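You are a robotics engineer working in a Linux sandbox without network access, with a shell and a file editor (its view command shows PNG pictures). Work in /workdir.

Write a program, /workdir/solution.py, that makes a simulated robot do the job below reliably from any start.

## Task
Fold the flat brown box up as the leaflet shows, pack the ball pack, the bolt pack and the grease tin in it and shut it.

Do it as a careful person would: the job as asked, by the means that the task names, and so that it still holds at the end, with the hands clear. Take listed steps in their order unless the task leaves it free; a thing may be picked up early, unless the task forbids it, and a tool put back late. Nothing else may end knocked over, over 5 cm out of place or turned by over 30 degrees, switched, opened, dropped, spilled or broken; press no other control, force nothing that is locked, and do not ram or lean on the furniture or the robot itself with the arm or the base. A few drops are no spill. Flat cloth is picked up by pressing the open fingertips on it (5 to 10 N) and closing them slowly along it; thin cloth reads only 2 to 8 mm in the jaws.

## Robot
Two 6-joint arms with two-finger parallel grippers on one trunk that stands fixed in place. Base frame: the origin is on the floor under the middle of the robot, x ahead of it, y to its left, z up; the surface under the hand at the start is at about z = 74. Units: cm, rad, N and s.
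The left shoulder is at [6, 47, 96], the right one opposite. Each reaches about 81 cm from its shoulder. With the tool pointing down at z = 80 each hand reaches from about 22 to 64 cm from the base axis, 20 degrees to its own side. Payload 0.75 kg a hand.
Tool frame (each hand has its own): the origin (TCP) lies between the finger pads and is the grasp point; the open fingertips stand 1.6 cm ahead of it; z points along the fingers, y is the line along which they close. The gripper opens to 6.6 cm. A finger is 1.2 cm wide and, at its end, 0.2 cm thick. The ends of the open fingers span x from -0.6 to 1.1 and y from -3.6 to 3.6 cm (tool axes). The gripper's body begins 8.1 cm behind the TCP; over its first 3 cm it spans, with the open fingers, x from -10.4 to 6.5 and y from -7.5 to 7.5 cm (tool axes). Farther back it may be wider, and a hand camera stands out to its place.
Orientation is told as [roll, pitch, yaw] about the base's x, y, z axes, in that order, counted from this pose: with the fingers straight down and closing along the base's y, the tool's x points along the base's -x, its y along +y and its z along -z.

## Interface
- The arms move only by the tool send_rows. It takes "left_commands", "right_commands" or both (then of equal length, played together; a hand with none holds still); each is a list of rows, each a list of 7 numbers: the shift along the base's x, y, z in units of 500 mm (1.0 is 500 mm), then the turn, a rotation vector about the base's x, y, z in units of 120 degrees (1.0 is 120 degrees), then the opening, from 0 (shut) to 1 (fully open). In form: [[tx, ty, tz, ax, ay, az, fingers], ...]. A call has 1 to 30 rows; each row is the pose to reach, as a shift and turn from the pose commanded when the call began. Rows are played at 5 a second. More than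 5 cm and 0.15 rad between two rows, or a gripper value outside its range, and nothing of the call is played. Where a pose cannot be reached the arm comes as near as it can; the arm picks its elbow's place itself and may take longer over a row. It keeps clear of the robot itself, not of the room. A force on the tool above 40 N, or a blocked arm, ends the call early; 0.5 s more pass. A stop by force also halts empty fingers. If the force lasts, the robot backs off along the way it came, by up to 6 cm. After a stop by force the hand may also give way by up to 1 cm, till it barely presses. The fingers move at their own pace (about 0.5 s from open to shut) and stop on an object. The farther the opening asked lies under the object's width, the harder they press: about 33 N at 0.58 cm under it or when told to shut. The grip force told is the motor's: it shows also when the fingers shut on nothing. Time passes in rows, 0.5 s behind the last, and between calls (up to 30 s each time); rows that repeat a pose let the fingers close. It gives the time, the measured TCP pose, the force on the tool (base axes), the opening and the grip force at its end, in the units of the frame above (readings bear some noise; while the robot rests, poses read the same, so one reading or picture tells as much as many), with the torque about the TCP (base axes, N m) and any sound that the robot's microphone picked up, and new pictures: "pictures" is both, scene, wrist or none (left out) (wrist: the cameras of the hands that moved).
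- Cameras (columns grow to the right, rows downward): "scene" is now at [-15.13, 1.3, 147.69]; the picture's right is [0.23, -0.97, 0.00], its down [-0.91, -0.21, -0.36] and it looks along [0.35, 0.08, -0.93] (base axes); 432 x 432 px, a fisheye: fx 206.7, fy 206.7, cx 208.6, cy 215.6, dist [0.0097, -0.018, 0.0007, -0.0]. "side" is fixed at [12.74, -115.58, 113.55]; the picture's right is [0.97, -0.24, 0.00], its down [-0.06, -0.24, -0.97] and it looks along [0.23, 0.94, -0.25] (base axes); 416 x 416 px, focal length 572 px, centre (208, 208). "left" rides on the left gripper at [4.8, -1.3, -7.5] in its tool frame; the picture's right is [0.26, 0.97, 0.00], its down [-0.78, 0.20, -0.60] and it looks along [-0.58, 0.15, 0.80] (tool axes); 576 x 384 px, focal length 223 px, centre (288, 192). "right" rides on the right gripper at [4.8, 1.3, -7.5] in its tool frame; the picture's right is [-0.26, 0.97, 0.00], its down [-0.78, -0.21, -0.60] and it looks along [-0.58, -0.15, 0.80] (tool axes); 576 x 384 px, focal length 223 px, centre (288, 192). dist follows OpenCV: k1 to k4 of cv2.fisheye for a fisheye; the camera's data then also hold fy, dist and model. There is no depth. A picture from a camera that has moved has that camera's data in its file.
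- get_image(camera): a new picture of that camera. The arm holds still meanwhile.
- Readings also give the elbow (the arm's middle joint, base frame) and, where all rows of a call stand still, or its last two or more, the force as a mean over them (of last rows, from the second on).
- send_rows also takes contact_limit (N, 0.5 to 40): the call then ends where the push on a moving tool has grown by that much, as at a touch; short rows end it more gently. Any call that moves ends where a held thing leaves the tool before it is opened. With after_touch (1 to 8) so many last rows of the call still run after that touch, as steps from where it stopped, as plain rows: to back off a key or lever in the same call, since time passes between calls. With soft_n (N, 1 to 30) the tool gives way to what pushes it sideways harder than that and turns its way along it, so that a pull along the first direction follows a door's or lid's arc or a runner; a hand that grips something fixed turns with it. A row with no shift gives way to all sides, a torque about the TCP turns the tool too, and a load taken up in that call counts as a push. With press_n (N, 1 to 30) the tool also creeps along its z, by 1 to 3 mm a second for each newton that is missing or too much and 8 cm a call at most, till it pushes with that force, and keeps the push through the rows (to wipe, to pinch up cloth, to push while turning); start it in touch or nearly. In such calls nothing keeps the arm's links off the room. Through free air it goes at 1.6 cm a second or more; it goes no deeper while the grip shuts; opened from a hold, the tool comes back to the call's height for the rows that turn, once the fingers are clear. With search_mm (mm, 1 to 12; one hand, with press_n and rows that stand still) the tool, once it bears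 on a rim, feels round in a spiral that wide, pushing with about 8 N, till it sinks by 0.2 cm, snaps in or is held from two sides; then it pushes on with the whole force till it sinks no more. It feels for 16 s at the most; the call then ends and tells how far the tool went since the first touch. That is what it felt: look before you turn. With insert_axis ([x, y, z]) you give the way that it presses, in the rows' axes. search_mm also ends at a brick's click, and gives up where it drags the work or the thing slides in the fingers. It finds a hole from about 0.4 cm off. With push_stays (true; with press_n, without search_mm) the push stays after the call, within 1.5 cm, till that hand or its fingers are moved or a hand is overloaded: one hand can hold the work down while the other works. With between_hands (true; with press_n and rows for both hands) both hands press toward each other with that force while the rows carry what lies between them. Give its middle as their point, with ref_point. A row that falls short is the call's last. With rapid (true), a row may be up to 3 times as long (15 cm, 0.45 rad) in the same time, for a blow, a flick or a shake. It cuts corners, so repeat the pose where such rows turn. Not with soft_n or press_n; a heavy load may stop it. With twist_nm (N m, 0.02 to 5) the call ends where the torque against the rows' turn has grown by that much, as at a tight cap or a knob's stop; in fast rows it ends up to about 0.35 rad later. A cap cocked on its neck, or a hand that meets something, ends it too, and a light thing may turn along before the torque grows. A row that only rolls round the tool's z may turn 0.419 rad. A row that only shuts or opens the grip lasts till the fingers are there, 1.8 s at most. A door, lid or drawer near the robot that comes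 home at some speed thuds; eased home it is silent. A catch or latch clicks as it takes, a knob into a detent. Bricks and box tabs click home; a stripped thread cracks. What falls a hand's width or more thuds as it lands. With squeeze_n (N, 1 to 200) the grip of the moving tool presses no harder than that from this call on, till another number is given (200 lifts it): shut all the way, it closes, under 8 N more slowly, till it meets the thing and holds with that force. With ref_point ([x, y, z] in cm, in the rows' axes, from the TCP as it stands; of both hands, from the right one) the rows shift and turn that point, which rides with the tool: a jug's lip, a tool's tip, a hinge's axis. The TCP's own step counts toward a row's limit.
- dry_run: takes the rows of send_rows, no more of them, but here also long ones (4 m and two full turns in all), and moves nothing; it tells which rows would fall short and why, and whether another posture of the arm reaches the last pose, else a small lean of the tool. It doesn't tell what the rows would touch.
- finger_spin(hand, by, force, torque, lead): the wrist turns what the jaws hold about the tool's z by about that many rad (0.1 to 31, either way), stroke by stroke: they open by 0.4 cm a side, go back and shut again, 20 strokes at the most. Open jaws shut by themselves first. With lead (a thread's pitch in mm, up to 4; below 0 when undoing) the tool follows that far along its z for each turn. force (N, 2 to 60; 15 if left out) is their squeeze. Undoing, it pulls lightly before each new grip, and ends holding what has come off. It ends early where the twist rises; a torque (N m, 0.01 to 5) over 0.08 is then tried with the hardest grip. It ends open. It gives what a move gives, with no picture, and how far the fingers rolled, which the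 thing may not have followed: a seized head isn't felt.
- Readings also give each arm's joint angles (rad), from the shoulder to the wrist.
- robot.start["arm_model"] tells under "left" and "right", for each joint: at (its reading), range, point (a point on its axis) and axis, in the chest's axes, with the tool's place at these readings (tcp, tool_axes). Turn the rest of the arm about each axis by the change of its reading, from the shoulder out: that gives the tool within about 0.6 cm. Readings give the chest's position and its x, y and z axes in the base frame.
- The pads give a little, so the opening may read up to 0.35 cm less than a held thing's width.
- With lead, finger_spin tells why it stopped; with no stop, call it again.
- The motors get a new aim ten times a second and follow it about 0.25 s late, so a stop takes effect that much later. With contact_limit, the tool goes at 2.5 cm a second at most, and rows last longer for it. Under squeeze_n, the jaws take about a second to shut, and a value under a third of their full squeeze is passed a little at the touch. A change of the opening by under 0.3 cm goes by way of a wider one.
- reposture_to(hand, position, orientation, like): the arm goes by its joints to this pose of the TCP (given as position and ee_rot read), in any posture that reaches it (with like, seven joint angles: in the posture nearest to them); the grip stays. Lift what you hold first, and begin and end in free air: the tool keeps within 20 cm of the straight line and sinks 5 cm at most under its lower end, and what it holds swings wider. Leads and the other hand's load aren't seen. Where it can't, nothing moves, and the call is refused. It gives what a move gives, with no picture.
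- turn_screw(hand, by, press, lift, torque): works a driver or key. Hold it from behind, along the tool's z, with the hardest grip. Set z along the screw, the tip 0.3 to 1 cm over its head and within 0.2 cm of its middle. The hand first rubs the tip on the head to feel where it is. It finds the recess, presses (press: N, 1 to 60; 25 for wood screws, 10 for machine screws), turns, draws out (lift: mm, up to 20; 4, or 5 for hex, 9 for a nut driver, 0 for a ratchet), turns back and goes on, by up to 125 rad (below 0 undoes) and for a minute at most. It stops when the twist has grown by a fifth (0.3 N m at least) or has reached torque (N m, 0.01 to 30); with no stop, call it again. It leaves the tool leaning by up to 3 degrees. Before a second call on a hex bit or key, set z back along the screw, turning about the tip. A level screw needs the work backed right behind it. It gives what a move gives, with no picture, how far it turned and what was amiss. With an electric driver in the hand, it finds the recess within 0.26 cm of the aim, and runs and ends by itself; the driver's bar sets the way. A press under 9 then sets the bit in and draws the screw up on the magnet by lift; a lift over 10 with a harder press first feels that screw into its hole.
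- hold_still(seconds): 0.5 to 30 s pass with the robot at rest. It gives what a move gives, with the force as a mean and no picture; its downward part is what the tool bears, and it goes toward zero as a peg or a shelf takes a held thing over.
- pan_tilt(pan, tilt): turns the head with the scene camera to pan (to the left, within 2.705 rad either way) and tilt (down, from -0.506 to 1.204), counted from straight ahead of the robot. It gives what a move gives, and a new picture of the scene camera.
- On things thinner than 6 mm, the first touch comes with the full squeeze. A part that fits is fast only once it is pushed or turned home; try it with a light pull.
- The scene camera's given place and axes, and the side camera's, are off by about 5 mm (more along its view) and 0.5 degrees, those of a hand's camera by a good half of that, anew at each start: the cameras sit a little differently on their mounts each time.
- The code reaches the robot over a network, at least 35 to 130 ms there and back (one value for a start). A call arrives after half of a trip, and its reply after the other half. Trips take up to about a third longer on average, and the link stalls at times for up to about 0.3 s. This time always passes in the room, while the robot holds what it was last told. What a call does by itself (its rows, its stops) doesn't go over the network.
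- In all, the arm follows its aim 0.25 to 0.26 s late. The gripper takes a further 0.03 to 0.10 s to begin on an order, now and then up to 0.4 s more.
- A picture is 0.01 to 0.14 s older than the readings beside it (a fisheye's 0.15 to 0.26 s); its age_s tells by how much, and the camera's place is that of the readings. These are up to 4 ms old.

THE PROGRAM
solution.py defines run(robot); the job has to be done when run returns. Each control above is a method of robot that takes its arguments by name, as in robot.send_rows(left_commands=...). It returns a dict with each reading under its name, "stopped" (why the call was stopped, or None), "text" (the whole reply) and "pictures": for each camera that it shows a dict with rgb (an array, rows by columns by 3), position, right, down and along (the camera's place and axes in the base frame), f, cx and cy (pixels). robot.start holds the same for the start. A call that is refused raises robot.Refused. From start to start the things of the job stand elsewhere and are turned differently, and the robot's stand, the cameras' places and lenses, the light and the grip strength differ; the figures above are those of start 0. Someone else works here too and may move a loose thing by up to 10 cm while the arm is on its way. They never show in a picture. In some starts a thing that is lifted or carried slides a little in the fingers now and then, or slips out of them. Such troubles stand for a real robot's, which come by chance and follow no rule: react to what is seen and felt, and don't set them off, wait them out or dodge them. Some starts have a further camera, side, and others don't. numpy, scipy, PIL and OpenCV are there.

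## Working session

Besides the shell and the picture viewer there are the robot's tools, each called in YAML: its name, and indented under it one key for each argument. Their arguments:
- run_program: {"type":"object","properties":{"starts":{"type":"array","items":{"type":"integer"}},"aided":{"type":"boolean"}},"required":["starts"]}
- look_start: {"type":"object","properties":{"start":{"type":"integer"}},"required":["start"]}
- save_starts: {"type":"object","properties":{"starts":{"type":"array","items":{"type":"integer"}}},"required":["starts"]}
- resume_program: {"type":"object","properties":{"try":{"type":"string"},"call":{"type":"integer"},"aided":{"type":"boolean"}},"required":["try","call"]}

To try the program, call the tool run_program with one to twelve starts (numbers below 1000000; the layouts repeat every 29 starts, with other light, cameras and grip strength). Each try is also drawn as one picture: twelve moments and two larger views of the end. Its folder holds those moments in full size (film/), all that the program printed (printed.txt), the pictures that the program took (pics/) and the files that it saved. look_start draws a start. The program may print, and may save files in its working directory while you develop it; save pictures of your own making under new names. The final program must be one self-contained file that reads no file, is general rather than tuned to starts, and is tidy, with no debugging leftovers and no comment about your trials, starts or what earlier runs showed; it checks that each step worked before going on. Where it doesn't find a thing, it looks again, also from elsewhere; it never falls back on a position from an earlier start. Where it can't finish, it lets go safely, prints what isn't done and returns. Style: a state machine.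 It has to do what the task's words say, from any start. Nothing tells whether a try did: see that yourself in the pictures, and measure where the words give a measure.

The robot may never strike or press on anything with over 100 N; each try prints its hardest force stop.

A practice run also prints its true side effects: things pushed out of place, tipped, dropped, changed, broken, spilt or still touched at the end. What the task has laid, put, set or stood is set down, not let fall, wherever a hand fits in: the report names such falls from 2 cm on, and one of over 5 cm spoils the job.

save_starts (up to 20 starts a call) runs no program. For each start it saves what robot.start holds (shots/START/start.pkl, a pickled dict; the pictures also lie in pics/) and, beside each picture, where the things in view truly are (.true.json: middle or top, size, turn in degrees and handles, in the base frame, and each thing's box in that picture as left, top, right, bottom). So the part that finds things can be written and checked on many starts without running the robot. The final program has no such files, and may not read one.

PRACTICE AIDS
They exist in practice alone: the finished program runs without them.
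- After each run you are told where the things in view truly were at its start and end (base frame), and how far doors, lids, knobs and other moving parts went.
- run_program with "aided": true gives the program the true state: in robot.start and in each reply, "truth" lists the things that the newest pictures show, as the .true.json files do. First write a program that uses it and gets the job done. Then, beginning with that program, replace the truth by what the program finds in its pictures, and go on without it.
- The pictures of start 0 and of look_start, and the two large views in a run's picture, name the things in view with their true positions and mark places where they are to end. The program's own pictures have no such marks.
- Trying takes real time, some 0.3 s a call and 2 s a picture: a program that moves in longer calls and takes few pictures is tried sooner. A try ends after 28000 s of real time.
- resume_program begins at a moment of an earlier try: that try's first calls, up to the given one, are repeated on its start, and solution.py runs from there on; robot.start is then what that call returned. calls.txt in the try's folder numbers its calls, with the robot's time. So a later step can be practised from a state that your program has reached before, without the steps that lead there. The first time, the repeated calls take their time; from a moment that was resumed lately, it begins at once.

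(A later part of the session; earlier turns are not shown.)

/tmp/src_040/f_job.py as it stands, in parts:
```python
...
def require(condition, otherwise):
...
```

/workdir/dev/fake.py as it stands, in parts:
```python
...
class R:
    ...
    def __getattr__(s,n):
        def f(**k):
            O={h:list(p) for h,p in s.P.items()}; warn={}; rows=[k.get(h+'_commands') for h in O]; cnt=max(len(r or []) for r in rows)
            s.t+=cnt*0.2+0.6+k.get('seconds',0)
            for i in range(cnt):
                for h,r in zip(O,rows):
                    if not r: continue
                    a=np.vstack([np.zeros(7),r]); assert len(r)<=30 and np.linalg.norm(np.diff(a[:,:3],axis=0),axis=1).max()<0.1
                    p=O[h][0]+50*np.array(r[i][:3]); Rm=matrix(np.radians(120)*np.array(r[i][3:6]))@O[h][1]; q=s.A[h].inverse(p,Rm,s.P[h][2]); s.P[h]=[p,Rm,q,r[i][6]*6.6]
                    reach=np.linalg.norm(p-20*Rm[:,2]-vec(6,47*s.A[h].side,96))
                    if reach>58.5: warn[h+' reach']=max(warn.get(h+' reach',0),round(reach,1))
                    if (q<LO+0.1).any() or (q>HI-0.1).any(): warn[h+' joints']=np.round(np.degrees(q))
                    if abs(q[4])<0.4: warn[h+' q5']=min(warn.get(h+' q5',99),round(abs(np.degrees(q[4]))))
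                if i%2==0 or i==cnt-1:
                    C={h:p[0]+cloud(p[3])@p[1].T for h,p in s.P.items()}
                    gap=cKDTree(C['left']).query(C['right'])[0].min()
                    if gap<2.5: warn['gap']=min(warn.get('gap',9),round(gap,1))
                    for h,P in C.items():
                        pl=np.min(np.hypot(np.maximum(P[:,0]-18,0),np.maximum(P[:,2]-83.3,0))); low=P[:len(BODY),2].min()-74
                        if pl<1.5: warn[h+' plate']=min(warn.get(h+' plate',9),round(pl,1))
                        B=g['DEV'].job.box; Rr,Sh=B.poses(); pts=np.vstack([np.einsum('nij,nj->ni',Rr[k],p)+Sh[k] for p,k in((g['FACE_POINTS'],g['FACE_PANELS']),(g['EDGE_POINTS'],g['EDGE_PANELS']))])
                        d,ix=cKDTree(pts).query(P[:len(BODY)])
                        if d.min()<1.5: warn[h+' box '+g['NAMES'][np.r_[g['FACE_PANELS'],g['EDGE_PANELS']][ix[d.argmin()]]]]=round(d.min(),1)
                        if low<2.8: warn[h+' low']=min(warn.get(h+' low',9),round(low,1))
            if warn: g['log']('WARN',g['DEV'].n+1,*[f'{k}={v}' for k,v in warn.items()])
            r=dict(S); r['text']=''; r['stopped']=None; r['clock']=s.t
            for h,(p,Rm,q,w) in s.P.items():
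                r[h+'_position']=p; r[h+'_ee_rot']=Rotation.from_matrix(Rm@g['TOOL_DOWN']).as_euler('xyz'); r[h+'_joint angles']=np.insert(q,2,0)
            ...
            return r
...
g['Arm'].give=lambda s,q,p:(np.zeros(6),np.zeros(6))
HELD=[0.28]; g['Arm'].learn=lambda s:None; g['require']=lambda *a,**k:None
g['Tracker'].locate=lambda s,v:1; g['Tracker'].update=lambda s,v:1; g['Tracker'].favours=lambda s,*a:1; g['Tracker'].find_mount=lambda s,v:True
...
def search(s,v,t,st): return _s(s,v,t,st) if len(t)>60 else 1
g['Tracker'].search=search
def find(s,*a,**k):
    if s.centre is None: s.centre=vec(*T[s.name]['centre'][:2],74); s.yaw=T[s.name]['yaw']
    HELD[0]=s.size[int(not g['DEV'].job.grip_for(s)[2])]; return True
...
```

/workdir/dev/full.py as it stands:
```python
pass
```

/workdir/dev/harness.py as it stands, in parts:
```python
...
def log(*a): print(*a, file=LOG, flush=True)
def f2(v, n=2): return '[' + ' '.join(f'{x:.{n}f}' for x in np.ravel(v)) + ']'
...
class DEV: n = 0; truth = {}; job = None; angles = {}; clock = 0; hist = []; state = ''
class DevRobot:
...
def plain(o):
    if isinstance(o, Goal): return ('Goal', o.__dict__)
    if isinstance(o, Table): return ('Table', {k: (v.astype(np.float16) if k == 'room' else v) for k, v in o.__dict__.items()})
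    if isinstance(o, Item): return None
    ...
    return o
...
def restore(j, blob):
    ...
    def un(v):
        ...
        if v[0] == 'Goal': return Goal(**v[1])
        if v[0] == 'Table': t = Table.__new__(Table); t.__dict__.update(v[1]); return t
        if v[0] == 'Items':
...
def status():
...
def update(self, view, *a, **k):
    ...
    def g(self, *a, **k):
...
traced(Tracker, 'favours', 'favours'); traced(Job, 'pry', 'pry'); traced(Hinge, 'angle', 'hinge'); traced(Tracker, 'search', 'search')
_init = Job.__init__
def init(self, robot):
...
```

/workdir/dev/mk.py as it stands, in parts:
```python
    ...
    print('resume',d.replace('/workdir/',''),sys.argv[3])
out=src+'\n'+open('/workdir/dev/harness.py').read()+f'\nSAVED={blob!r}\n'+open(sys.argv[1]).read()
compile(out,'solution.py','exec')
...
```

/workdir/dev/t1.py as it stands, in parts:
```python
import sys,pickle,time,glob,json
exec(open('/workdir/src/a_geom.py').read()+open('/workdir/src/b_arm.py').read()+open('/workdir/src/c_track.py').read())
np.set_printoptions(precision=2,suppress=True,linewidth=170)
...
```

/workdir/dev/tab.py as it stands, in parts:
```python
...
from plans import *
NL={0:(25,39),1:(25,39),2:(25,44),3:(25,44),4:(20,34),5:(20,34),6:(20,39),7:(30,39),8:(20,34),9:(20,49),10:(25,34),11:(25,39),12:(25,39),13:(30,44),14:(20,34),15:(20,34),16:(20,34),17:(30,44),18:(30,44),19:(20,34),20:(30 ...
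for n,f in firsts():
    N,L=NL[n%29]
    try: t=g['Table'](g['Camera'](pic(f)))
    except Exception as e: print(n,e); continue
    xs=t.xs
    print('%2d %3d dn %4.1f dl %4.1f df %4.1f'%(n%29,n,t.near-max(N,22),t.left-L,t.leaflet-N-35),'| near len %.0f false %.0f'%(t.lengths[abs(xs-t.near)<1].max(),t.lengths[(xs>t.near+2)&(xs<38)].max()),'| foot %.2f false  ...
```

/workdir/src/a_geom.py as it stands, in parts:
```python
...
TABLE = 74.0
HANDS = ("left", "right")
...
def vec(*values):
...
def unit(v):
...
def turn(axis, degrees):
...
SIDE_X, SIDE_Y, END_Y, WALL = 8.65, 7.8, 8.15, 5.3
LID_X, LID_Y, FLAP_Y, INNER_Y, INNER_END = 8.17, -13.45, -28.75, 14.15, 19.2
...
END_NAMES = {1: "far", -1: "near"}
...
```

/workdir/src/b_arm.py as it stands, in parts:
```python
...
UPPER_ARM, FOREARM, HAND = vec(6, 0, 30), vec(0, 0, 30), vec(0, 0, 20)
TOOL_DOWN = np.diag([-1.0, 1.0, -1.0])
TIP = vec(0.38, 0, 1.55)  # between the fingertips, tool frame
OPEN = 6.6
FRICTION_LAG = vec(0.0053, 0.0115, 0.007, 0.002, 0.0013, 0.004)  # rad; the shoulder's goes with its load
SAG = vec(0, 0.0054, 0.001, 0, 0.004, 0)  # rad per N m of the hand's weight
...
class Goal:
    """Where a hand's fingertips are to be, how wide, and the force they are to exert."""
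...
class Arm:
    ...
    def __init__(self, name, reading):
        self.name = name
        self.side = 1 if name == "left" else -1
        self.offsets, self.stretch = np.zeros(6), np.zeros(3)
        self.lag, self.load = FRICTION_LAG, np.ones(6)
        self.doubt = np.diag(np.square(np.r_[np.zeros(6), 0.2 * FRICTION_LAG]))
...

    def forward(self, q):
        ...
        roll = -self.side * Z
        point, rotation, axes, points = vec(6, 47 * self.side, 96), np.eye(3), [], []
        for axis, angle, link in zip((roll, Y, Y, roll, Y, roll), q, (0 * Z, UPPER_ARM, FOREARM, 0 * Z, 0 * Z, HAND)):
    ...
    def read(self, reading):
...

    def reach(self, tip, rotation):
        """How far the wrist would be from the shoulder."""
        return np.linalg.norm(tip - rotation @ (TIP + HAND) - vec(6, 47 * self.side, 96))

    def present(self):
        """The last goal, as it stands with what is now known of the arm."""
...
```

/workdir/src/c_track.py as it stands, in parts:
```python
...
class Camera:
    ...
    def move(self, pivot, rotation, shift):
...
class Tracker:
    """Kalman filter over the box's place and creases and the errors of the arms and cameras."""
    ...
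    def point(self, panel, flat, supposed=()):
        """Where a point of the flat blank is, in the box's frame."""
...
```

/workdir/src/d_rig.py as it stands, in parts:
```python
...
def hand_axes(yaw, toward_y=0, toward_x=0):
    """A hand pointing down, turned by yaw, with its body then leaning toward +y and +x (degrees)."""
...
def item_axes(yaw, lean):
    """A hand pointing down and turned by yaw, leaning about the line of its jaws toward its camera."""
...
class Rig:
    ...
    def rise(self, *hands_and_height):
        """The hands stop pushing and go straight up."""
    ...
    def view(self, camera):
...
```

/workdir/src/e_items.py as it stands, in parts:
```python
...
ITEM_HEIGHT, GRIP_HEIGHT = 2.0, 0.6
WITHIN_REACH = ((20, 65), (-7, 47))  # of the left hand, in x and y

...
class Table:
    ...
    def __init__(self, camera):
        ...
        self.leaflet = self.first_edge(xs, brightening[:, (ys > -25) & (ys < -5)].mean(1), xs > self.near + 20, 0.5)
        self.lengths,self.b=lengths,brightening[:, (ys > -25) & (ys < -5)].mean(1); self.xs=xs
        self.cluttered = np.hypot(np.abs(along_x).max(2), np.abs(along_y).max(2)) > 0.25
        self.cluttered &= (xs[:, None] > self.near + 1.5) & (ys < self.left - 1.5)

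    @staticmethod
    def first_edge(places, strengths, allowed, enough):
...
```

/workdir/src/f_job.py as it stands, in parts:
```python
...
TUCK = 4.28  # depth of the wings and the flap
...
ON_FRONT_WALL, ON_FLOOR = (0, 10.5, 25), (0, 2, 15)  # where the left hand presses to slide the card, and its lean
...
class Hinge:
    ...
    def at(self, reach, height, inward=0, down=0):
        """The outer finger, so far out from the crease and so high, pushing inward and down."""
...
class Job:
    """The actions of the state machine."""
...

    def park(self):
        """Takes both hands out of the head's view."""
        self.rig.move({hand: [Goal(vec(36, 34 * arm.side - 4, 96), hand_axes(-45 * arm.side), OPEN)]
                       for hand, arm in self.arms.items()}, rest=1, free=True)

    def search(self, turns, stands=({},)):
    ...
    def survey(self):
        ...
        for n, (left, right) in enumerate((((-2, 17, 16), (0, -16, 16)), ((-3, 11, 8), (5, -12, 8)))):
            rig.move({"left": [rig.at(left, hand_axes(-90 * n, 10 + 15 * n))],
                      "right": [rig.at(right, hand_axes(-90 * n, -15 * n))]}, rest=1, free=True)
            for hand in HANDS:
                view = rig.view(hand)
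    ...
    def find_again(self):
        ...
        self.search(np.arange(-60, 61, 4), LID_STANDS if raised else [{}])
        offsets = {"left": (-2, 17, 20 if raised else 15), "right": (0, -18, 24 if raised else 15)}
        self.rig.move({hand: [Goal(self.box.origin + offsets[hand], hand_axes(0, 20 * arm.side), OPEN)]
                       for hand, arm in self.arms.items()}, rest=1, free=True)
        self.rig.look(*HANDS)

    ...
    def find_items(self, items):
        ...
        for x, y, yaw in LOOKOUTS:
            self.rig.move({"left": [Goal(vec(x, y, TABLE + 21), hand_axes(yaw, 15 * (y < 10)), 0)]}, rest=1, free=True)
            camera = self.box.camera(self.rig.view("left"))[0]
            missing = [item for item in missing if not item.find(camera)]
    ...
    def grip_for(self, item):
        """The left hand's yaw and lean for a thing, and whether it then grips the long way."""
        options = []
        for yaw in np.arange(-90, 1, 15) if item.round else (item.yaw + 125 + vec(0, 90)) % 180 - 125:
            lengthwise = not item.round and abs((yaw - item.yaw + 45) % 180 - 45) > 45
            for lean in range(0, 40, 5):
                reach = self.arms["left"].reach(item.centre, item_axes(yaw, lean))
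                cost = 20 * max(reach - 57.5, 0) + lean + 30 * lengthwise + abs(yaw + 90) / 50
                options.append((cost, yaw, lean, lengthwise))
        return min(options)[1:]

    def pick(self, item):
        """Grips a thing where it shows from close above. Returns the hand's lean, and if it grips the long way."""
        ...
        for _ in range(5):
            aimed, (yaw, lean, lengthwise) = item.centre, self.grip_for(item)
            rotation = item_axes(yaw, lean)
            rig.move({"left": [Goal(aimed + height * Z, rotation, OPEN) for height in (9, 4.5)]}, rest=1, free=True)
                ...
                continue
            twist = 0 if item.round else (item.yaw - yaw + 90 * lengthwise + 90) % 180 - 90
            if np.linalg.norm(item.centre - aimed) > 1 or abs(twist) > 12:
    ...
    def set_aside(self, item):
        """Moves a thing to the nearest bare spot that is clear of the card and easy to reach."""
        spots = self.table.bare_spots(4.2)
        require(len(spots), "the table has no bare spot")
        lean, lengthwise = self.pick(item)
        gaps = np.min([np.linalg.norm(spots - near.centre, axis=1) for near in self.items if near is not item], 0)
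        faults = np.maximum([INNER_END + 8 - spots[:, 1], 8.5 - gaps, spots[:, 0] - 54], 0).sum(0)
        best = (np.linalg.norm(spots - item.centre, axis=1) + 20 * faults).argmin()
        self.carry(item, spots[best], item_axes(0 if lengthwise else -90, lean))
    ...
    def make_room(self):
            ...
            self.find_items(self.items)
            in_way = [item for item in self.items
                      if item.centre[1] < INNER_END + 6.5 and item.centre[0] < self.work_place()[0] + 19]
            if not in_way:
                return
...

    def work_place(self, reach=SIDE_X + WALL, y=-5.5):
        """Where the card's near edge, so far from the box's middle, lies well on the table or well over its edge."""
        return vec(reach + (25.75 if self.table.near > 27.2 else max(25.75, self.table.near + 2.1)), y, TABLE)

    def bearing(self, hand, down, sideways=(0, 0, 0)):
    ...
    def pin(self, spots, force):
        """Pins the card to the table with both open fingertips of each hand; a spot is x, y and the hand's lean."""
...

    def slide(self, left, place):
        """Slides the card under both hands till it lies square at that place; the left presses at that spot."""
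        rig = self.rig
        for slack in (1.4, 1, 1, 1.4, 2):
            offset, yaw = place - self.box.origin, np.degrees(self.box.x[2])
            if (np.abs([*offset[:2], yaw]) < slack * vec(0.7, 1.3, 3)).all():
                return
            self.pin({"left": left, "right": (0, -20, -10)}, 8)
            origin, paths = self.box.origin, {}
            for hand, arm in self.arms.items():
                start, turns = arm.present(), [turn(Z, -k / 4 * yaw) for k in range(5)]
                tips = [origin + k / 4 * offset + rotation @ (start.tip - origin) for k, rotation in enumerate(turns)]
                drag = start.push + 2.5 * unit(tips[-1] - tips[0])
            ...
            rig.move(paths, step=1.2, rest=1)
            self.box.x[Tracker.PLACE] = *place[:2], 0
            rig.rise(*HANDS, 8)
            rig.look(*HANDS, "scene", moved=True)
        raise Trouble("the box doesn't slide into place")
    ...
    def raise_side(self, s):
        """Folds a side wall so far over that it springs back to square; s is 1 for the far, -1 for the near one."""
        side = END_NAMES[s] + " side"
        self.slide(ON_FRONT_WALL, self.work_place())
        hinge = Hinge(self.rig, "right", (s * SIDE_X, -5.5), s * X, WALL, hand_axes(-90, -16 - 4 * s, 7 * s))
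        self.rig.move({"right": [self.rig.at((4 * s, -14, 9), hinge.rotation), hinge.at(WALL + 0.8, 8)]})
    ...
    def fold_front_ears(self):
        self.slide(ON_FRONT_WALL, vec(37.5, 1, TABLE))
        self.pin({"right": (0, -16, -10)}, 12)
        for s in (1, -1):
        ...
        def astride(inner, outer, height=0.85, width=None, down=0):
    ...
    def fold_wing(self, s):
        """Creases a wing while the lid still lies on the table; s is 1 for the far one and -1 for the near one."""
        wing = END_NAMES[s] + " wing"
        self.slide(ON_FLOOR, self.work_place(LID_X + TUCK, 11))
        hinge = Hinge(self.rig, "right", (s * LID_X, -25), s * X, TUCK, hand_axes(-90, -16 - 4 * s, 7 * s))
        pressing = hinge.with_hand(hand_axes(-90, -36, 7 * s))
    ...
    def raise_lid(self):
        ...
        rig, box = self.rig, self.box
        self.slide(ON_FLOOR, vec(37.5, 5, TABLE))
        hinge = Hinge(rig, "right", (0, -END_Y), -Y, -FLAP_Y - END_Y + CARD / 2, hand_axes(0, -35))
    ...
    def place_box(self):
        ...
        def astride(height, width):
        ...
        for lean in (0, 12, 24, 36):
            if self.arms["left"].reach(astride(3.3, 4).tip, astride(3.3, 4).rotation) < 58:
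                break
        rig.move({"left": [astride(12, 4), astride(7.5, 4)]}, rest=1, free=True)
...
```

View /workdir/v/o.png

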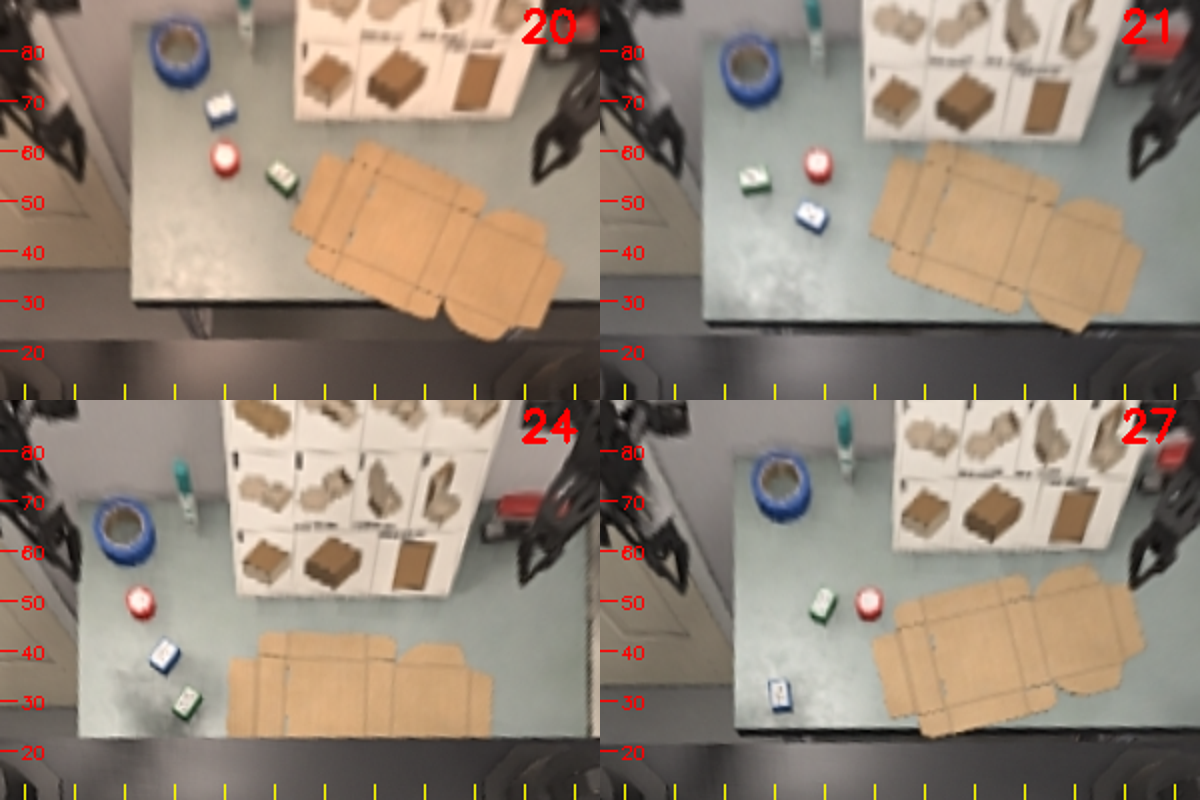

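```bash
cd /workdir && cp -r src /tmp/src_pre065 && python3 - <<'EOF'
import re
def sub(path, a, b, n=1):
    s=open(path).read(); assert s.count(a)==n,(path,a,s.count(a)); open(path,'w').write(s.replace(a,b))
E='src/e_items.py'; F='src/f_job.py'; B='src/b_arm.py'
sub(E,"WITHIN_REACH = ((20, 65), (-7, 47))","WITHIN_REACH = ((20, 71), (-9, 47))")
sub(E,"        self.lengths,self.b=lengths,brightening[:, (ys > -25) & (ys < -5)].mean(1); self.xs=xs\n","")
sub(E,'''        self.cluttered &= (xs[:, None] > self.near + 1.5) & (ys < self.left - 1.5)
''','''        self.cluttered &= (xs[:, None] > self.near + 1.5) & (ys < self.left - 1.5)
        self.aside = min(self.left - 3.6, INNER_END + 8)  # the y at which things are out of the card's way
''')
s=open(E).read().rstrip('\n')+'''

    def bare_spots(self, vacated):
        """Points well on the table that have nothing near them, once a thing is taken from the vacated point."""
        self.cluttered &= np.linalg.norm(self.points - vacated, axis=-1) > 6.5
        room = self.CELL * cv2.distanceTransform((~self.cluttered).astype(np.uint8), cv2.DIST_L2, 5)
        x, y, _ = np.moveaxis(self.points, 2, 0)
        return self.points[(room > 4.2) & (x > max(self.near + 3.8, 30)) & (y < self.left - 3.2)]


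'''
open(E,'w').write(s)

sub(B,'''        self.side = 1 if name == "left" else -1
''','''        self.side = 1 if name == "left" else -1
        self.shoulder = vec(6, 47 * self.side, 96)
''')
sub(B,"point, rotation, axes, points = vec(6, 47 * self.side, 96), np.eye(3), [], []","point, rotation, axes, points = self.shoulder, np.eye(3), [], []")
sub(B,'''    def reach(self, tip, rotation):
        """How far the wrist would be from the shoulder."""
        return np.linalg.norm(tip - rotation @ (TIP + HAND) - vec(6, 47 * self.side, 96))
''','''    def overreach(self, tip, rotation):
        """How much farther the wrist would be from the shoulder than it goes with ease."""
        distance = np.linalg.norm(tip - rotation @ (TIP + HAND) - self.shoulder, axis=-1)
        return np.maximum(distance - EASY_REACH, 0)

    def within_reach(self, goal):
        """The goal, drawn toward the shoulder as far as need be."""
        inward = unit((self.shoulder - goal.tip) * (1, 1, 0))
        return Goal(goal.tip + 1.2 * self.overreach(goal.tip, goal.rotation) * inward, goal.rotation, goal.width)
''')
sub(B,"OPEN = 6.6\n","OPEN, EASY_REACH = 6.6, 57.5\n")

sub(F,'''            rig.move({"left": [rig.at(left, hand_axes(-90 * n, 10 + 15 * n))],
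                      "right": [rig.at(right, hand_axes(-90 * n, -15 * n))]}, rest=1, free=True)
''','''            self.hover(left=rig.at(left, hand_axes(-90 * n, 10 + 15 * n)),
                       right=rig.at(right, hand_axes(-90 * n, -15 * n)))
''')
sub(F,'''    def park(self):
        """Takes both hands out of the head's view."""
        self.rig.move({hand: [Goal(vec(36, 34 * arm.side - 4, 96), hand_axes(-45 * arm.side), OPEN)]
                       for hand, arm in self.arms.items()}, rest=1, free=True)
''','''    def hover(self, **goals):
        """Takes the hands as near to these goals in the air as they reach."""
        self.rig.move({hand: [self.arms[hand].within_reach(goal)] for hand, goal in goals.items()}, rest=1, free=True)

    def park(self):
        """Takes both hands out of the head's view."""
        self.hover(left=Goal((36, 30, 96), hand_axes(-45), OPEN), right=Goal((36, -38, 96), hand_axes(45), OPEN))
''')
sub(F,'''        offsets = {"left": (-2, 17, 20 if raised else 15), "right": (0, -18, 24 if raised else 15)}
        self.rig.move({hand: [Goal(self.box.origin + offsets[hand], hand_axes(0, 20 * arm.side), OPEN)]
                       for hand, arm in self.arms.items()}, rest=1, free=True)
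''','''        self.hover(left=Goal(self.box.origin + (-2, 17, 20 if raised else 15), hand_axes(0, 20), OPEN),
                   right=Goal(self.box.origin + (0, -18, 24 if raised else 15), hand_axes(0, -20), OPEN))
''')
sub(F,'''            self.rig.move({"left": [Goal(vec(x, y, TABLE + 21), hand_axes(yaw, 15 * (y < 10)), 0)]}, rest=1, free=True)
''','''            self.hover(left=Goal((x, y, TABLE + 21), hand_axes(yaw, 15 * (y < 10)), 0))
''')
sub(F,'''        options = []
        for yaw in np.arange(-90, 1, 15) if item.round else (item.yaw + 125 + vec(0, 90)) % 180 - 125:
            lengthwise = not item.round and abs((yaw - item.yaw + 45) % 180 - 45) > 45
            for lean in range(0, 40, 5):
                reach = self.arms["left"].reach(item.centre, item_axes(yaw, lean))
                cost = 20 * max(reach - 57.5, 0) + lean + 30 * lengthwise + abs(yaw + 90) / 50
                options.append((cost, yaw, lean, lengthwise))
        return min(options)[1:]
''','''        options = []
        turns = dict.fromkeys(range(-90, 1, 15), 0) if item.round else {0: 0, 90: 30, 20: 28, -20: 28}
        for (askew, awkward), lean in product(turns.items(), range(0, 45, 5)):
            yaw = askew if item.round else (item.yaw + askew + 125) % 180 - 125
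            stretched = self.arms["left"].overreach(item.centre, item_axes(yaw, lean))
            options.append((20 * stretched + lean + awkward + abs(yaw + 90) / 50, yaw, lean, askew == 90))
        return min(options)[1:]
''')
sub(F,'''            aimed, (yaw, lean, lengthwise) = item.centre, self.grip_for(item)
''','''            aimed, lay, (yaw, lean, lengthwise) = item.centre, item.yaw, self.grip_for(item)
''')
sub(F,"twist = 0 if item.round else (item.yaw - yaw + 90 * lengthwise + 90) % 180 - 90","twist = 0 if item.round else (item.yaw - lay + 90) % 180 - 90")
sub(F,'''        spots = self.table.bare_spots(4.2)
        require(len(spots), "the table has no bare spot")
        lean, lengthwise = self.pick(item)
        gaps = np.min([np.linalg.norm(spots - near.centre, axis=1) for near in self.items if near is not item], 0)
        faults = np.maximum([INNER_END + 8 - spots[:, 1], 8.5 - gaps, spots[:, 0] - 54], 0).sum(0)
''','''        spots = self.table.bare_spots(item.centre)
        require(len(spots), "the table has no bare spot")
        lean, lengthwise = self.pick(item)
        gaps = np.min([np.linalg.norm(spots - near.centre, axis=1) for near in self.items if near is not item], 0)
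        stretched = self.arms["left"].overreach(spots + 2 * X, TOOL_DOWN)
        faults = np.maximum([3 * (self.table.aside - spots[:, 1]), 8.5 - gaps, stretched], 0).sum(0)
''')
sub(F,'''            in_way = [item for item in self.items
                      if item.centre[1] < INNER_END + 6.5 and item.centre[0] < self.work_place()[0] + 19]
''','''            swept = self.work_place(-1, SIDE_X + WALL) + 19, self.table.aside - 1.5
            in_way = [item for item in self.items if (item.centre[:2] < swept).all()]
''')
sub(F,'''    def work_place(self, reach=SIDE_X + WALL, y=-5.5):
        """Where the card's near edge, so far from the box's middle, lies well on the table or well over its edge."""
        return vec(reach + (25.75 if self.table.near > 27.2 else max(25.75, self.table.near + 2.1)), y, TABLE)
''','''    def work_place(self, s, edge):
        """The box's x for work on an edge so far from its middle, on the far (s = 1) or the near side (s = -1).

        The near edge then lies well on the table or well over its rim, and the far one is clear of the leaflet.
        """
        x = edge + (25.75 if self.table.near > 27.5 else max(25.75, self.table.near + 2.1))
        return min(x, self.table.leaflet - (edge + 2.2 if s > 0 else 10.4))
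''')
sub(F,'''    def slide(self, left, place):
        """Slides the card under both hands till it lies square at that place; the left presses at that spot."""
        rig = self.rig
        for slack in (1.4, 1, 1, 1.4, 2):
            offset, yaw = place - self.box.origin, np.degrees(self.box.x[2])
            if (np.abs([*offset[:2], yaw]) < slack * vec(0.7, 1.3, 3)).all():
                return
            self.pin({"left": left, "right": (0, -20, -10)}, 8)
            origin, paths = self.box.origin, {}
            for hand, arm in self.arms.items():
                start, turns = arm.present(), [turn(Z, -k / 4 * yaw) for k in range(5)]
''','''    def slide(self, left, x, y, yaw=0):
        """Slides the card under the hands till it lies at that place; the left presses at that spot if it can."""
        rig, box = self.rig, self.box
        for slack in (1.4, 1, 1, 1.4, 2, 2):
            offset, twist = vec(x, y, TABLE) - box.origin, yaw - np.degrees(box.x[2])
            if (np.abs([*offset[:2], twist]) < slack * vec(0.7, 1.3, 3)).all():
                return
            pressing = rig.at((*left[:2], 0), hand_axes(-90, left[2]))
            alone = self.arms["left"].overreach(pressing.tip, pressing.rotation) > 0.5
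            spots = {"right": (0, -6, -10)} if alone else {"left": left, "right": (0, -20, -10)}
            self.pin(spots, 8)
            origin, paths = box.origin, {}
            for hand in spots:
                start, turns = self.arms[hand].present(), [turn(Z, k / 4 * twist) for k in range(5)]
''')
sub(F,'''            self.box.x[Tracker.PLACE] = *place[:2], 0
            rig.rise(*HANDS, 8)
''','''            box.x[Tracker.PLACE] = x, y, np.radians(yaw - alone * twist / 2)  # under one hand it may not turn along
            rig.rise(*spots, 8)
''')
sub(F,'''        side = END_NAMES[s] + " side"
        self.slide(ON_FRONT_WALL, self.work_place())
''','''        side, x = END_NAMES[s] + " side", self.work_place(s, SIDE_X + WALL)
        wing_room = self.table.leaflet - 0.5 - (x + LID_X + TUCK)
        self.slide(ON_FRONT_WALL, x, -5.5, 3 * min(wing_room, 0))
''')
sub(F,"        self.slide(ON_FRONT_WALL, vec(37.5, 1, TABLE))\n","        self.slide(ON_FRONT_WALL, min(37.5, self.work_place(1, 11.3)), self.table.aside - INNER_END - 7)\n".replace("min(37.5, self.work_place(1, 11.3))","min(37.5, self.table.leaflet - 13.5)"))
sub(F,'''        wing = END_NAMES[s] + " wing"
        self.slide(ON_FLOOR, self.work_place(LID_X + TUCK, 11))
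''','''        wing = END_NAMES[s] + " wing"
        self.slide(ON_FLOOR, self.work_place(s, LID_X + TUCK), 11)
''')
sub(F,"        self.slide(ON_FLOOR, self.work_place(LID_X + TUCK, 11))\n","        self.slide(ON_FLOOR, self.work_place(-1, LID_X + TUCK), 11)\n")
sub(F,"self.slide(ON_FLOOR, vec(37.5, 5, TABLE))","self.slide(ON_FLOOR, 37.5, 5)")
sub(F,'''            if self.arms["left"].reach(astride(3.3, 4).tip, astride(3.3, 4).rotation) < 58:
''','''            if self.arms["left"].overreach(astride(3.3, 4).tip, astride(3.3, 4).rotation) < 0.5:
''')
EOF
grep -n "\.reach(" src/*.py; awk 'length>120{print FILENAME": "FNR}' src/*.py; cat dev/itemeval.py; grep -h "short by" runs/062*/log.txt runs/06[34]*/log.txt | head -5; ls runs/062_start20
```

```text
import sys; sys.path.insert(0,'/workdir/dev')
from ov import *
from multiprocessing import Pool
D=pickle.load(open('/tmp/itemset.pkl','rb'))
def one(e):
    C=Camera(e['pic']); C.eye,C.axes=e['eye'],e['axes']; rows=[]
    for it in things_to_pack():
        t=np.array(e['truth'][it.name]['centre']); floor=CARD if t[2]>75.15 else 0
        px=C.project(t[None]+[0,0,1])[0]; inview=bool((px>0).all() and px[0]<576 and px[1]<384)
        best=[0]; mm=cv2.minMaxLoc
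        def spy(a): r=mm(a); best.append(r[1]); return r
        cv2.minMaxLoc=spy
        ok=it.find(C,None,floor); cv2.minMaxLoc=mm
        rows.append((e['run'][4:],e['name'],it.name,round(e['high']),inview,bool(ok),round(max(best),2),round(float(np.linalg.norm(it.centre[:2]-t[:2])),1) if ok else None,px.round().tolist(),None if not ok else it.centre[:2].round().tolist()))
    return rows
if __name__=='__main__':
    cv2.setNumThreads(1)
    R=sum(Pool(6).map(one,D),[])
    good=[r for r in R if r[5] and r[7]<1.6]; bad=[r for r in R if r[5] and r[7]>=1.6]; miss=[r for r in R if not r[5] and r[4]]
    for n in('ball pack','bolt pack','grease tin'):
        for hi in(0,1):
            g=[r[6] for r in good if r[2]==n and (r[3]>15)==hi]; print(n,'high' if hi else 'low',len(g),np.percentile(g,[0,10,50,100]).round(2),'best unfound',max([r[6] for r in R if r[2]==n and not r[5] and (r[3]>15)==hi]+[0]))
    print('false',len(bad)); [print(' ',*r) for r in bad[:14]]
    print('missed though in frame',len(miss),'of them high',sum(r[3]>15 for r in miss)); [print(' ',*r) for r in miss if r[3]>15]
calls.txt
film
film.png
pics
printed.txt
solution.pygrep: runs/062*/log.txt: No such file or directory
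```

```bash
cd /workdir && ls /tmp/itemset.pkl && time python3 dev/itemeval.py; head -20 runs/062_start20/calls.txt; grep -h "short by" runs/*/log.txt | head -5
```

```text
/tmp/itemset.pkl
ball pack low 35 [0.26 0.32 0.56 0.69] best unfound 0.26
ball pack high 38 [0.3  0.51 0.59 0.69] best unfound 0.24
bolt pack low 34 [0.29 0.31 0.53 0.59] best unfound 0.24
bolt pack high 53 [0.26 0.35 0.49 0.57] best unfound 0.25
grease tin low 42 [0.28 0.48 0.76 0.89] best unfound 0.19
grease tin high 71 [0.36 0.43 0.69 0.83] best unfound 0.24
false 0
missed though in frame 86 of them high 56
  start0 380_left ball pack 21 True False 0.06 None [217.0, 199.0] None
  start0 381_left ball pack 21 True False 0.06 None [217.0, 199.0] None
  start0 394_left ball pack 21 True False 0.06 None [217.0, 198.0] None
  start0 394_left bolt pack 21 True False 0.01 None [255.0, 204.0] None
  start0 395_left ball pack 21 True False 0.06 None [217.0, 198.0] None
  start0 395_left bolt pack 21 True False 0.01 None [255.0, 204.0] None
  start3 388_left ball pack 21 True False 0.06 None [212.0, 195.0] None
  start3 389_left ball pack 21 True False 0.05 None [212.0, 195.0] None
  start3 402_left ball pack 21 True False 0.05 None [212.0, 197.0] None
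  start3 402_left bolt pack 21 True False 0.01 None [251.0, 204.0] None
  start3 403_left ball pack 21 True False 0.05 None [212.0, 197.0] None
  start3 403_left bolt pack 21 True False 0.01 None [251.0, 204.0] None
  start4 012_left ball pack 21 True False 0.24 None [199.0, 173.0] None
  start4 012_left grease tin 21 True False 0.01 None [317.0, 216.0] None
  start4 400_left ball pack 21 True False 0.12 None [216.0, 195.0] None
  start4 401_left ball pack 21 True False 0.12 None [216.0, 195.0] None
  start4 414_left ball pack 21 True False 0.12 None [214.0, 194.0] None
  start4 414_left bolt pack 21 True False 0.02 None [252.0, 202.0] None
  start4 415_left ball pack 21 True False 0.12 None [214.0, 194.0] None
  start4 415_left bolt pack 21 True False 0.02 None [252.0, 202.0] None
  start6 409_left ball pack 21 True False 0.11 None [212.0, 196.0] None
  start6 410_left ball pack 21 True False 0.11 None [212.0, 196.0] None
  start6 423_left ball pack 21 True False 0.12 None [213.0, 199.0] None
  start6 423_left bolt pack 21 True False 0.02 None [250.0, 206.0] None
  start6 424_left ball pack 21 True False 0.12 None [213.0, 199.0] None
  start6 424_left bolt pack 21 True False 0.01 None [250.0, 207.0] None
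  start7 380_left ball pack 21 True False 0.04 None [211.0, 198.0] None
  start7 381_left ball pack 21 True False 0.05 None [211.0, 198.0] None
  start7 394_left ball pack 21 True False 0.05 None [209.0, 198.0] None
  start7 394_left bolt pack 21 True False 0.01 None [248.0, 205.0] None
  start7 395_left ball pack 21 True False 0.05 None [209.0, 198.0] None
  start7 395_left bolt pack 21 True False 0.01 None [248.0, 205.0] None
  start8 012_left bolt pack 21 True False 0.01 None [275.0, 198.0] None
  start8 012_left grease tin 21 True False 0.01 None [330.0, 219.0] None
  start8 399_left ball pack 21 True False 0.11 None [212.0, 195.0] None
  start8 400_left ball pack 21 True False 0.11 None [212.0, 195.0] None
  start8 413_left ball pack 21 True False 0.11 None [211.0, 194.0] None
  start8 413_left bolt pack 21 True False 0.02 None [249.0, 201.0] None
  start8 414_left ball pack 21 True False 0.11 None [211.0, 194.0] None
  start8 414_left bolt pack 21 True False 0.02 None [249.0, 201.0] None
  start9 017_left ball pack 21 True False 0.18 None [402.0, 96.0] None
  start9 017_left bolt pack 21 True False 0.01 None [282.0, 216.0] None
  start9 040_left ball pack 21 True False 0.15 None [402.0, 97.0] None
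  start9 040_left bolt pack 21 True False 0.01 None [283.0, 216.0] None
  start9 040_left grease tin 21 True False 0.1 None [334.0, 93.0] None
  start9 395_left bolt pack 21 True False 0.01 None [283.0, 211.0] None
  start9 395_left grease tin 21 True False 0.14 None [333.0, 85.0] None
  start9 396_left ball pack 21 True False 0.06 None [402.0, 91.0] None
  start9 396_left bolt pack 21 True False 0.01 None [283.0, 213.0] None
  start9 396_left grease tin 21 True False 0.07 None [333.0, 88.0] None
  start9 408_left ball pack 21 True False 0.19 None [214.0, 199.0] None
  start9 409_left ball pack 21 True False 0.19 None [214.0, 198.0] None
  start9 422_left ball pack 21 True False 0.19 None [214.0, 198.0] None
  start9 422_left bolt pack 21 True False 0.01 None [252.0, 204.0] None
  start9 423_left ball pack 21 True False 0.19 None [214.0, 198.0] None
  start9 423_left bolt pack 21 True False 0.01 None [252.0, 204.0] None
1 2.7 s send_rows
2 3.9 s pan_tilt
3 7.7 s send_rows
4 9.6 s send_rows
5 11.5 s send_rows
6 13.5 s send_rows
7 15.3 s send_rows
8 16.8 s send_rows
9 18.0 s send_rows
10 20.7 s send_rows
11 21.8 s pan_tilt
12 25.1 s send_rows
13 26.9 s send_rows
14 28.4 s send_rows
15 30.2 s send_rows
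16 32.0 s send_rows
17 33.4 s send_rows
18 34.7 s send_rows
19 37.3 s send_rows
20 38.5 s pan_tilt
153   ! left hand out of reach, approached as far as the arm can: row 1 (row 1: the arm can't take that pose from this posture; short by 0.0 cm and 0.087 rad)
163   ! left hand out of reach, approached as far as the arm can: row 1 (row 1: the arm can't take that pose from this posture; short by 0.0 cm and 0.052 rad)
141   ! left hand out of reach, approached as far as the arm can: row 17 (row 17: joint 6 at its end (1 is at the shoulder); short by 0.4 cm and 0.052 rad)
424   ! right hand out of reach, approached as far as the arm can: row 14 (row 14: joint 5 at its end (1 is at the shoulder); short by 1.0 cm and 0.052 rad)
429   ! right hand out of reach, approached as far as the arm can: row 1 (row 1: joint 5 at its end (1 is at the shoulder); short by 0.7 cm and 0.07 rad)
real	1m1.969s
user	1m53.864s
sys	0m4.295s
```

```bash
cd /workdir && python3 - <<'EOF'
s=open('dev/fake.py').read()
s=s.replace("HELD=[0.28];","""NL={0:(25,39),1:(25,39),2:(25,44),3:(25,44),4:(20,34),5:(20,34),6:(20,39),7:(30,39),8:(20,34),9:(20,49),10:(25,34),11:(25,39),12:(25,39),13:(30,44),14:(20,34),15:(20,34),16:(20,34),17:(30,44),18:(30,44),19:(20,34),20:(30,29),21:(25,34),22:(30,39),23:(20,34),24:(15,39),25:(20,44),26:(20,34),27:(25,29),28:(20,44)}
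NEAR,LEFT=NL[int(N)]
def tinit(s,c):
    xs,ys=np.arange(14,76,.4),np.arange(-50,56,.4); s.points=np.stack(np.broadcast_arrays(xs[:,None],ys[None],74.),-1); s.near,s.left,s.leaflet=max(NEAR,22),LEFT,NEAR+35
    s.cluttered=np.linalg.norm(s.points-(NEAR+47,LEFT-10,74),axis=-1)<5.5; s.aside=min(s.left-3.6,27.2)
g['Table'].__init__=tinit
def leaf(P):
    P=P[(P[:,1]>LEFT-74)&(P[:,1]<LEFT-32)&(P[:,2]<100.5)]
    return 9 if not len(P) else ((NEAR+35-P[:,0])*0.819+(P[:,2]-74)*0.574).min()
HELD=[0.28];""")
s=s.replace("                        if low<2.8:","                        for nm,Q in ((h+' leaflet',P),('card leaflet',pts)):\n                            if leaf(Q)<1.0: warn[nm]=min(warn.get(nm,9),round(leaf(Q),1))\n                        if low<2.8:")
s=s.replace("g['Tracker'].search=search\n","g['Tracker'].search=search\n_loc=g['Job'].slide\n")
open('dev/fake.py','w').write(s)
s=open('dev/full.py').read()
s=s.replace("_init = Job.__init__","""_survey = Job.survey
def survey(self):
    _survey(self); t = self.table; log(DEV.n, 'TABLE near %.1f left %.1f leaflet %.1f' % (t.near, t.left, t.leaflet))
Job.survey = survey
_slide = Job.slide
def slide(self, *a):
    log(DEV.n, 'SLIDE', f2(a[1:], 1)); _slide(self, *a); log(DEV.n, 'SLID', status())
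Job.slide = slide
_carry = Job.carry
def carry(self, item, place, rotation):
    log(DEV.n, 'CARRY', item.name, f2(item.centre[:2], 1), item.yaw, self.grip_for(item), '->', f2(place[:2], 1)); _carry(self, item, place, rotation)
Job.carry = carry
_init = Job.__init__""")
open('dev/full.py','w').write(s)
s=open('dev/harness.py').read()
s=s.replace("(v.astype(np.float16) if k == 'room' else v)","(v[:1, :1] if k == 'points' else np.packbits(v) if k == 'cluttered' else v)")
s=s.replace("t.__dict__.update(v[1]); return t","t.__dict__.update(v[1]); xs, ys = np.arange(14, 76, .4), np.arange(-50, 56, .4); t.points = np.stack(np.broadcast_arrays(xs[:, None], ys[None], TABLE), -1); t.cluttered = np.unpackbits(t.cluttered)[:len(xs) * len(ys)].reshape(len(xs), -1) > 0; return t")
open('dev/harness.py','w').write(s)
EOF
python3 dev/mk.py dev/full.py && for n in 20 24; do (python3 dev/fake.py $n > /tmp/fake$n.txt 2>&1 &) ; done; sleep 100; cat /tmp/fake20.txt; echo; cat /tmp/fake24.txt; nproc
```

```text
The box is folded, packed and shut.
 == find the box 0 t=0; == clear the way 8 t=12;  left q5=19.0
== fold up the far side 30 t=55;  gap=1.7
== fold up the near side 72 t=124;  left box far side=1.3 right q5=22.0 gap=1.3
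== fold in the back ears 97 t=170; == clear the way again 122 t=233; == fold in the front ears 124 t=236; == fold up the front wall 158 t=307;  gap=2.4
== roll the front wall over the ears 176 t=350;  left box inner wall=1.3
== lock its tabs 181 t=363; == fold the far wing 194 t=383;  left box near back ear=1.2
== fold the near wing 228 t=442;  left box far back ear=1.2 right q5=16.0 gap=1.7
== fold the flap 253 t=488;  left box near back ear=1.3 gap=1.0
== raise the lid 278 t=535; == pack the ball pack 302 t=593;  left joints=[ 26.  65.  47.  28.  33. -43.]
== pack the bolt pack 327 t=638; == pack the grease tin 341 t=659; == tip the lid over 355 t=683;  right box lid=0.2 right box flap=0.1
== tuck in the wings 368 t=713;  left box near wing=1.5 right box far wing=1.5
== tuck in the flap 380 t=737; == press the lid shut 388 t=752;  gap=2.5
== take the hands away and see that it stays shut 393 t=767; END 396 t=778 est[37.5 -4.0] 0.0 FS=90 NS=90 FFE=90 NFE=90 F;

The box is folded, packed and shut.
 == find the box 0 t=0;  card leaflet=-3.2
== clear the way 8 t=12; == fold up the far side 30 t=51;  right q5=21.0 gap=1.7
== fold up the near side 64 t=110;  card leaflet=-1.3 left box far side=1.3 right plate=0.5 gap=1.3
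== fold in the back ears 98 t=168;  card leaflet=-1.3
== clear the way again 123 t=230;  card leaflet=-1.3
== fold in the front ears 125 t=233;  card leaflet=-1.3
== fold up the front wall 159 t=305;  card leaflet=0.9 gap=2.4
== roll the front wall over the ears 177 t=348;  card leaflet=0.9 left box inner wall=1.3
== lock its tabs 182 t=361;  card leaflet=0.9
== fold the far wing 195 t=381;  card leaflet=0.9 left box near back ear=1.2
== fold the near wing 229 t=440;  left box far back ear=1.2 right q5=16.0 gap=1.7
== fold the flap 263 t=498;  left box near back ear=1.3 gap=1.0
== raise the lid 288 t=545; == pack the ball pack 312 t=603; == pack the bolt pack 326 t=626; == pack the grease tin 340 t=648; == tip the lid over 354 t=671;  right box lid=0.2 right box flap=0.1
== tuck in the wings 367 t=701;  left box near wing=1.5 right box far wing=1.5
== tuck in the flap 379 t=725; == press the lid shut 387 t=740;  gap=2.5
== take the hands away and see that it stays shut 392 t=755; END 395 t=766 est[37.5 -4.0] 0.0 FS=90 NS=90 FFE=90 NFE=90 F;
2
```

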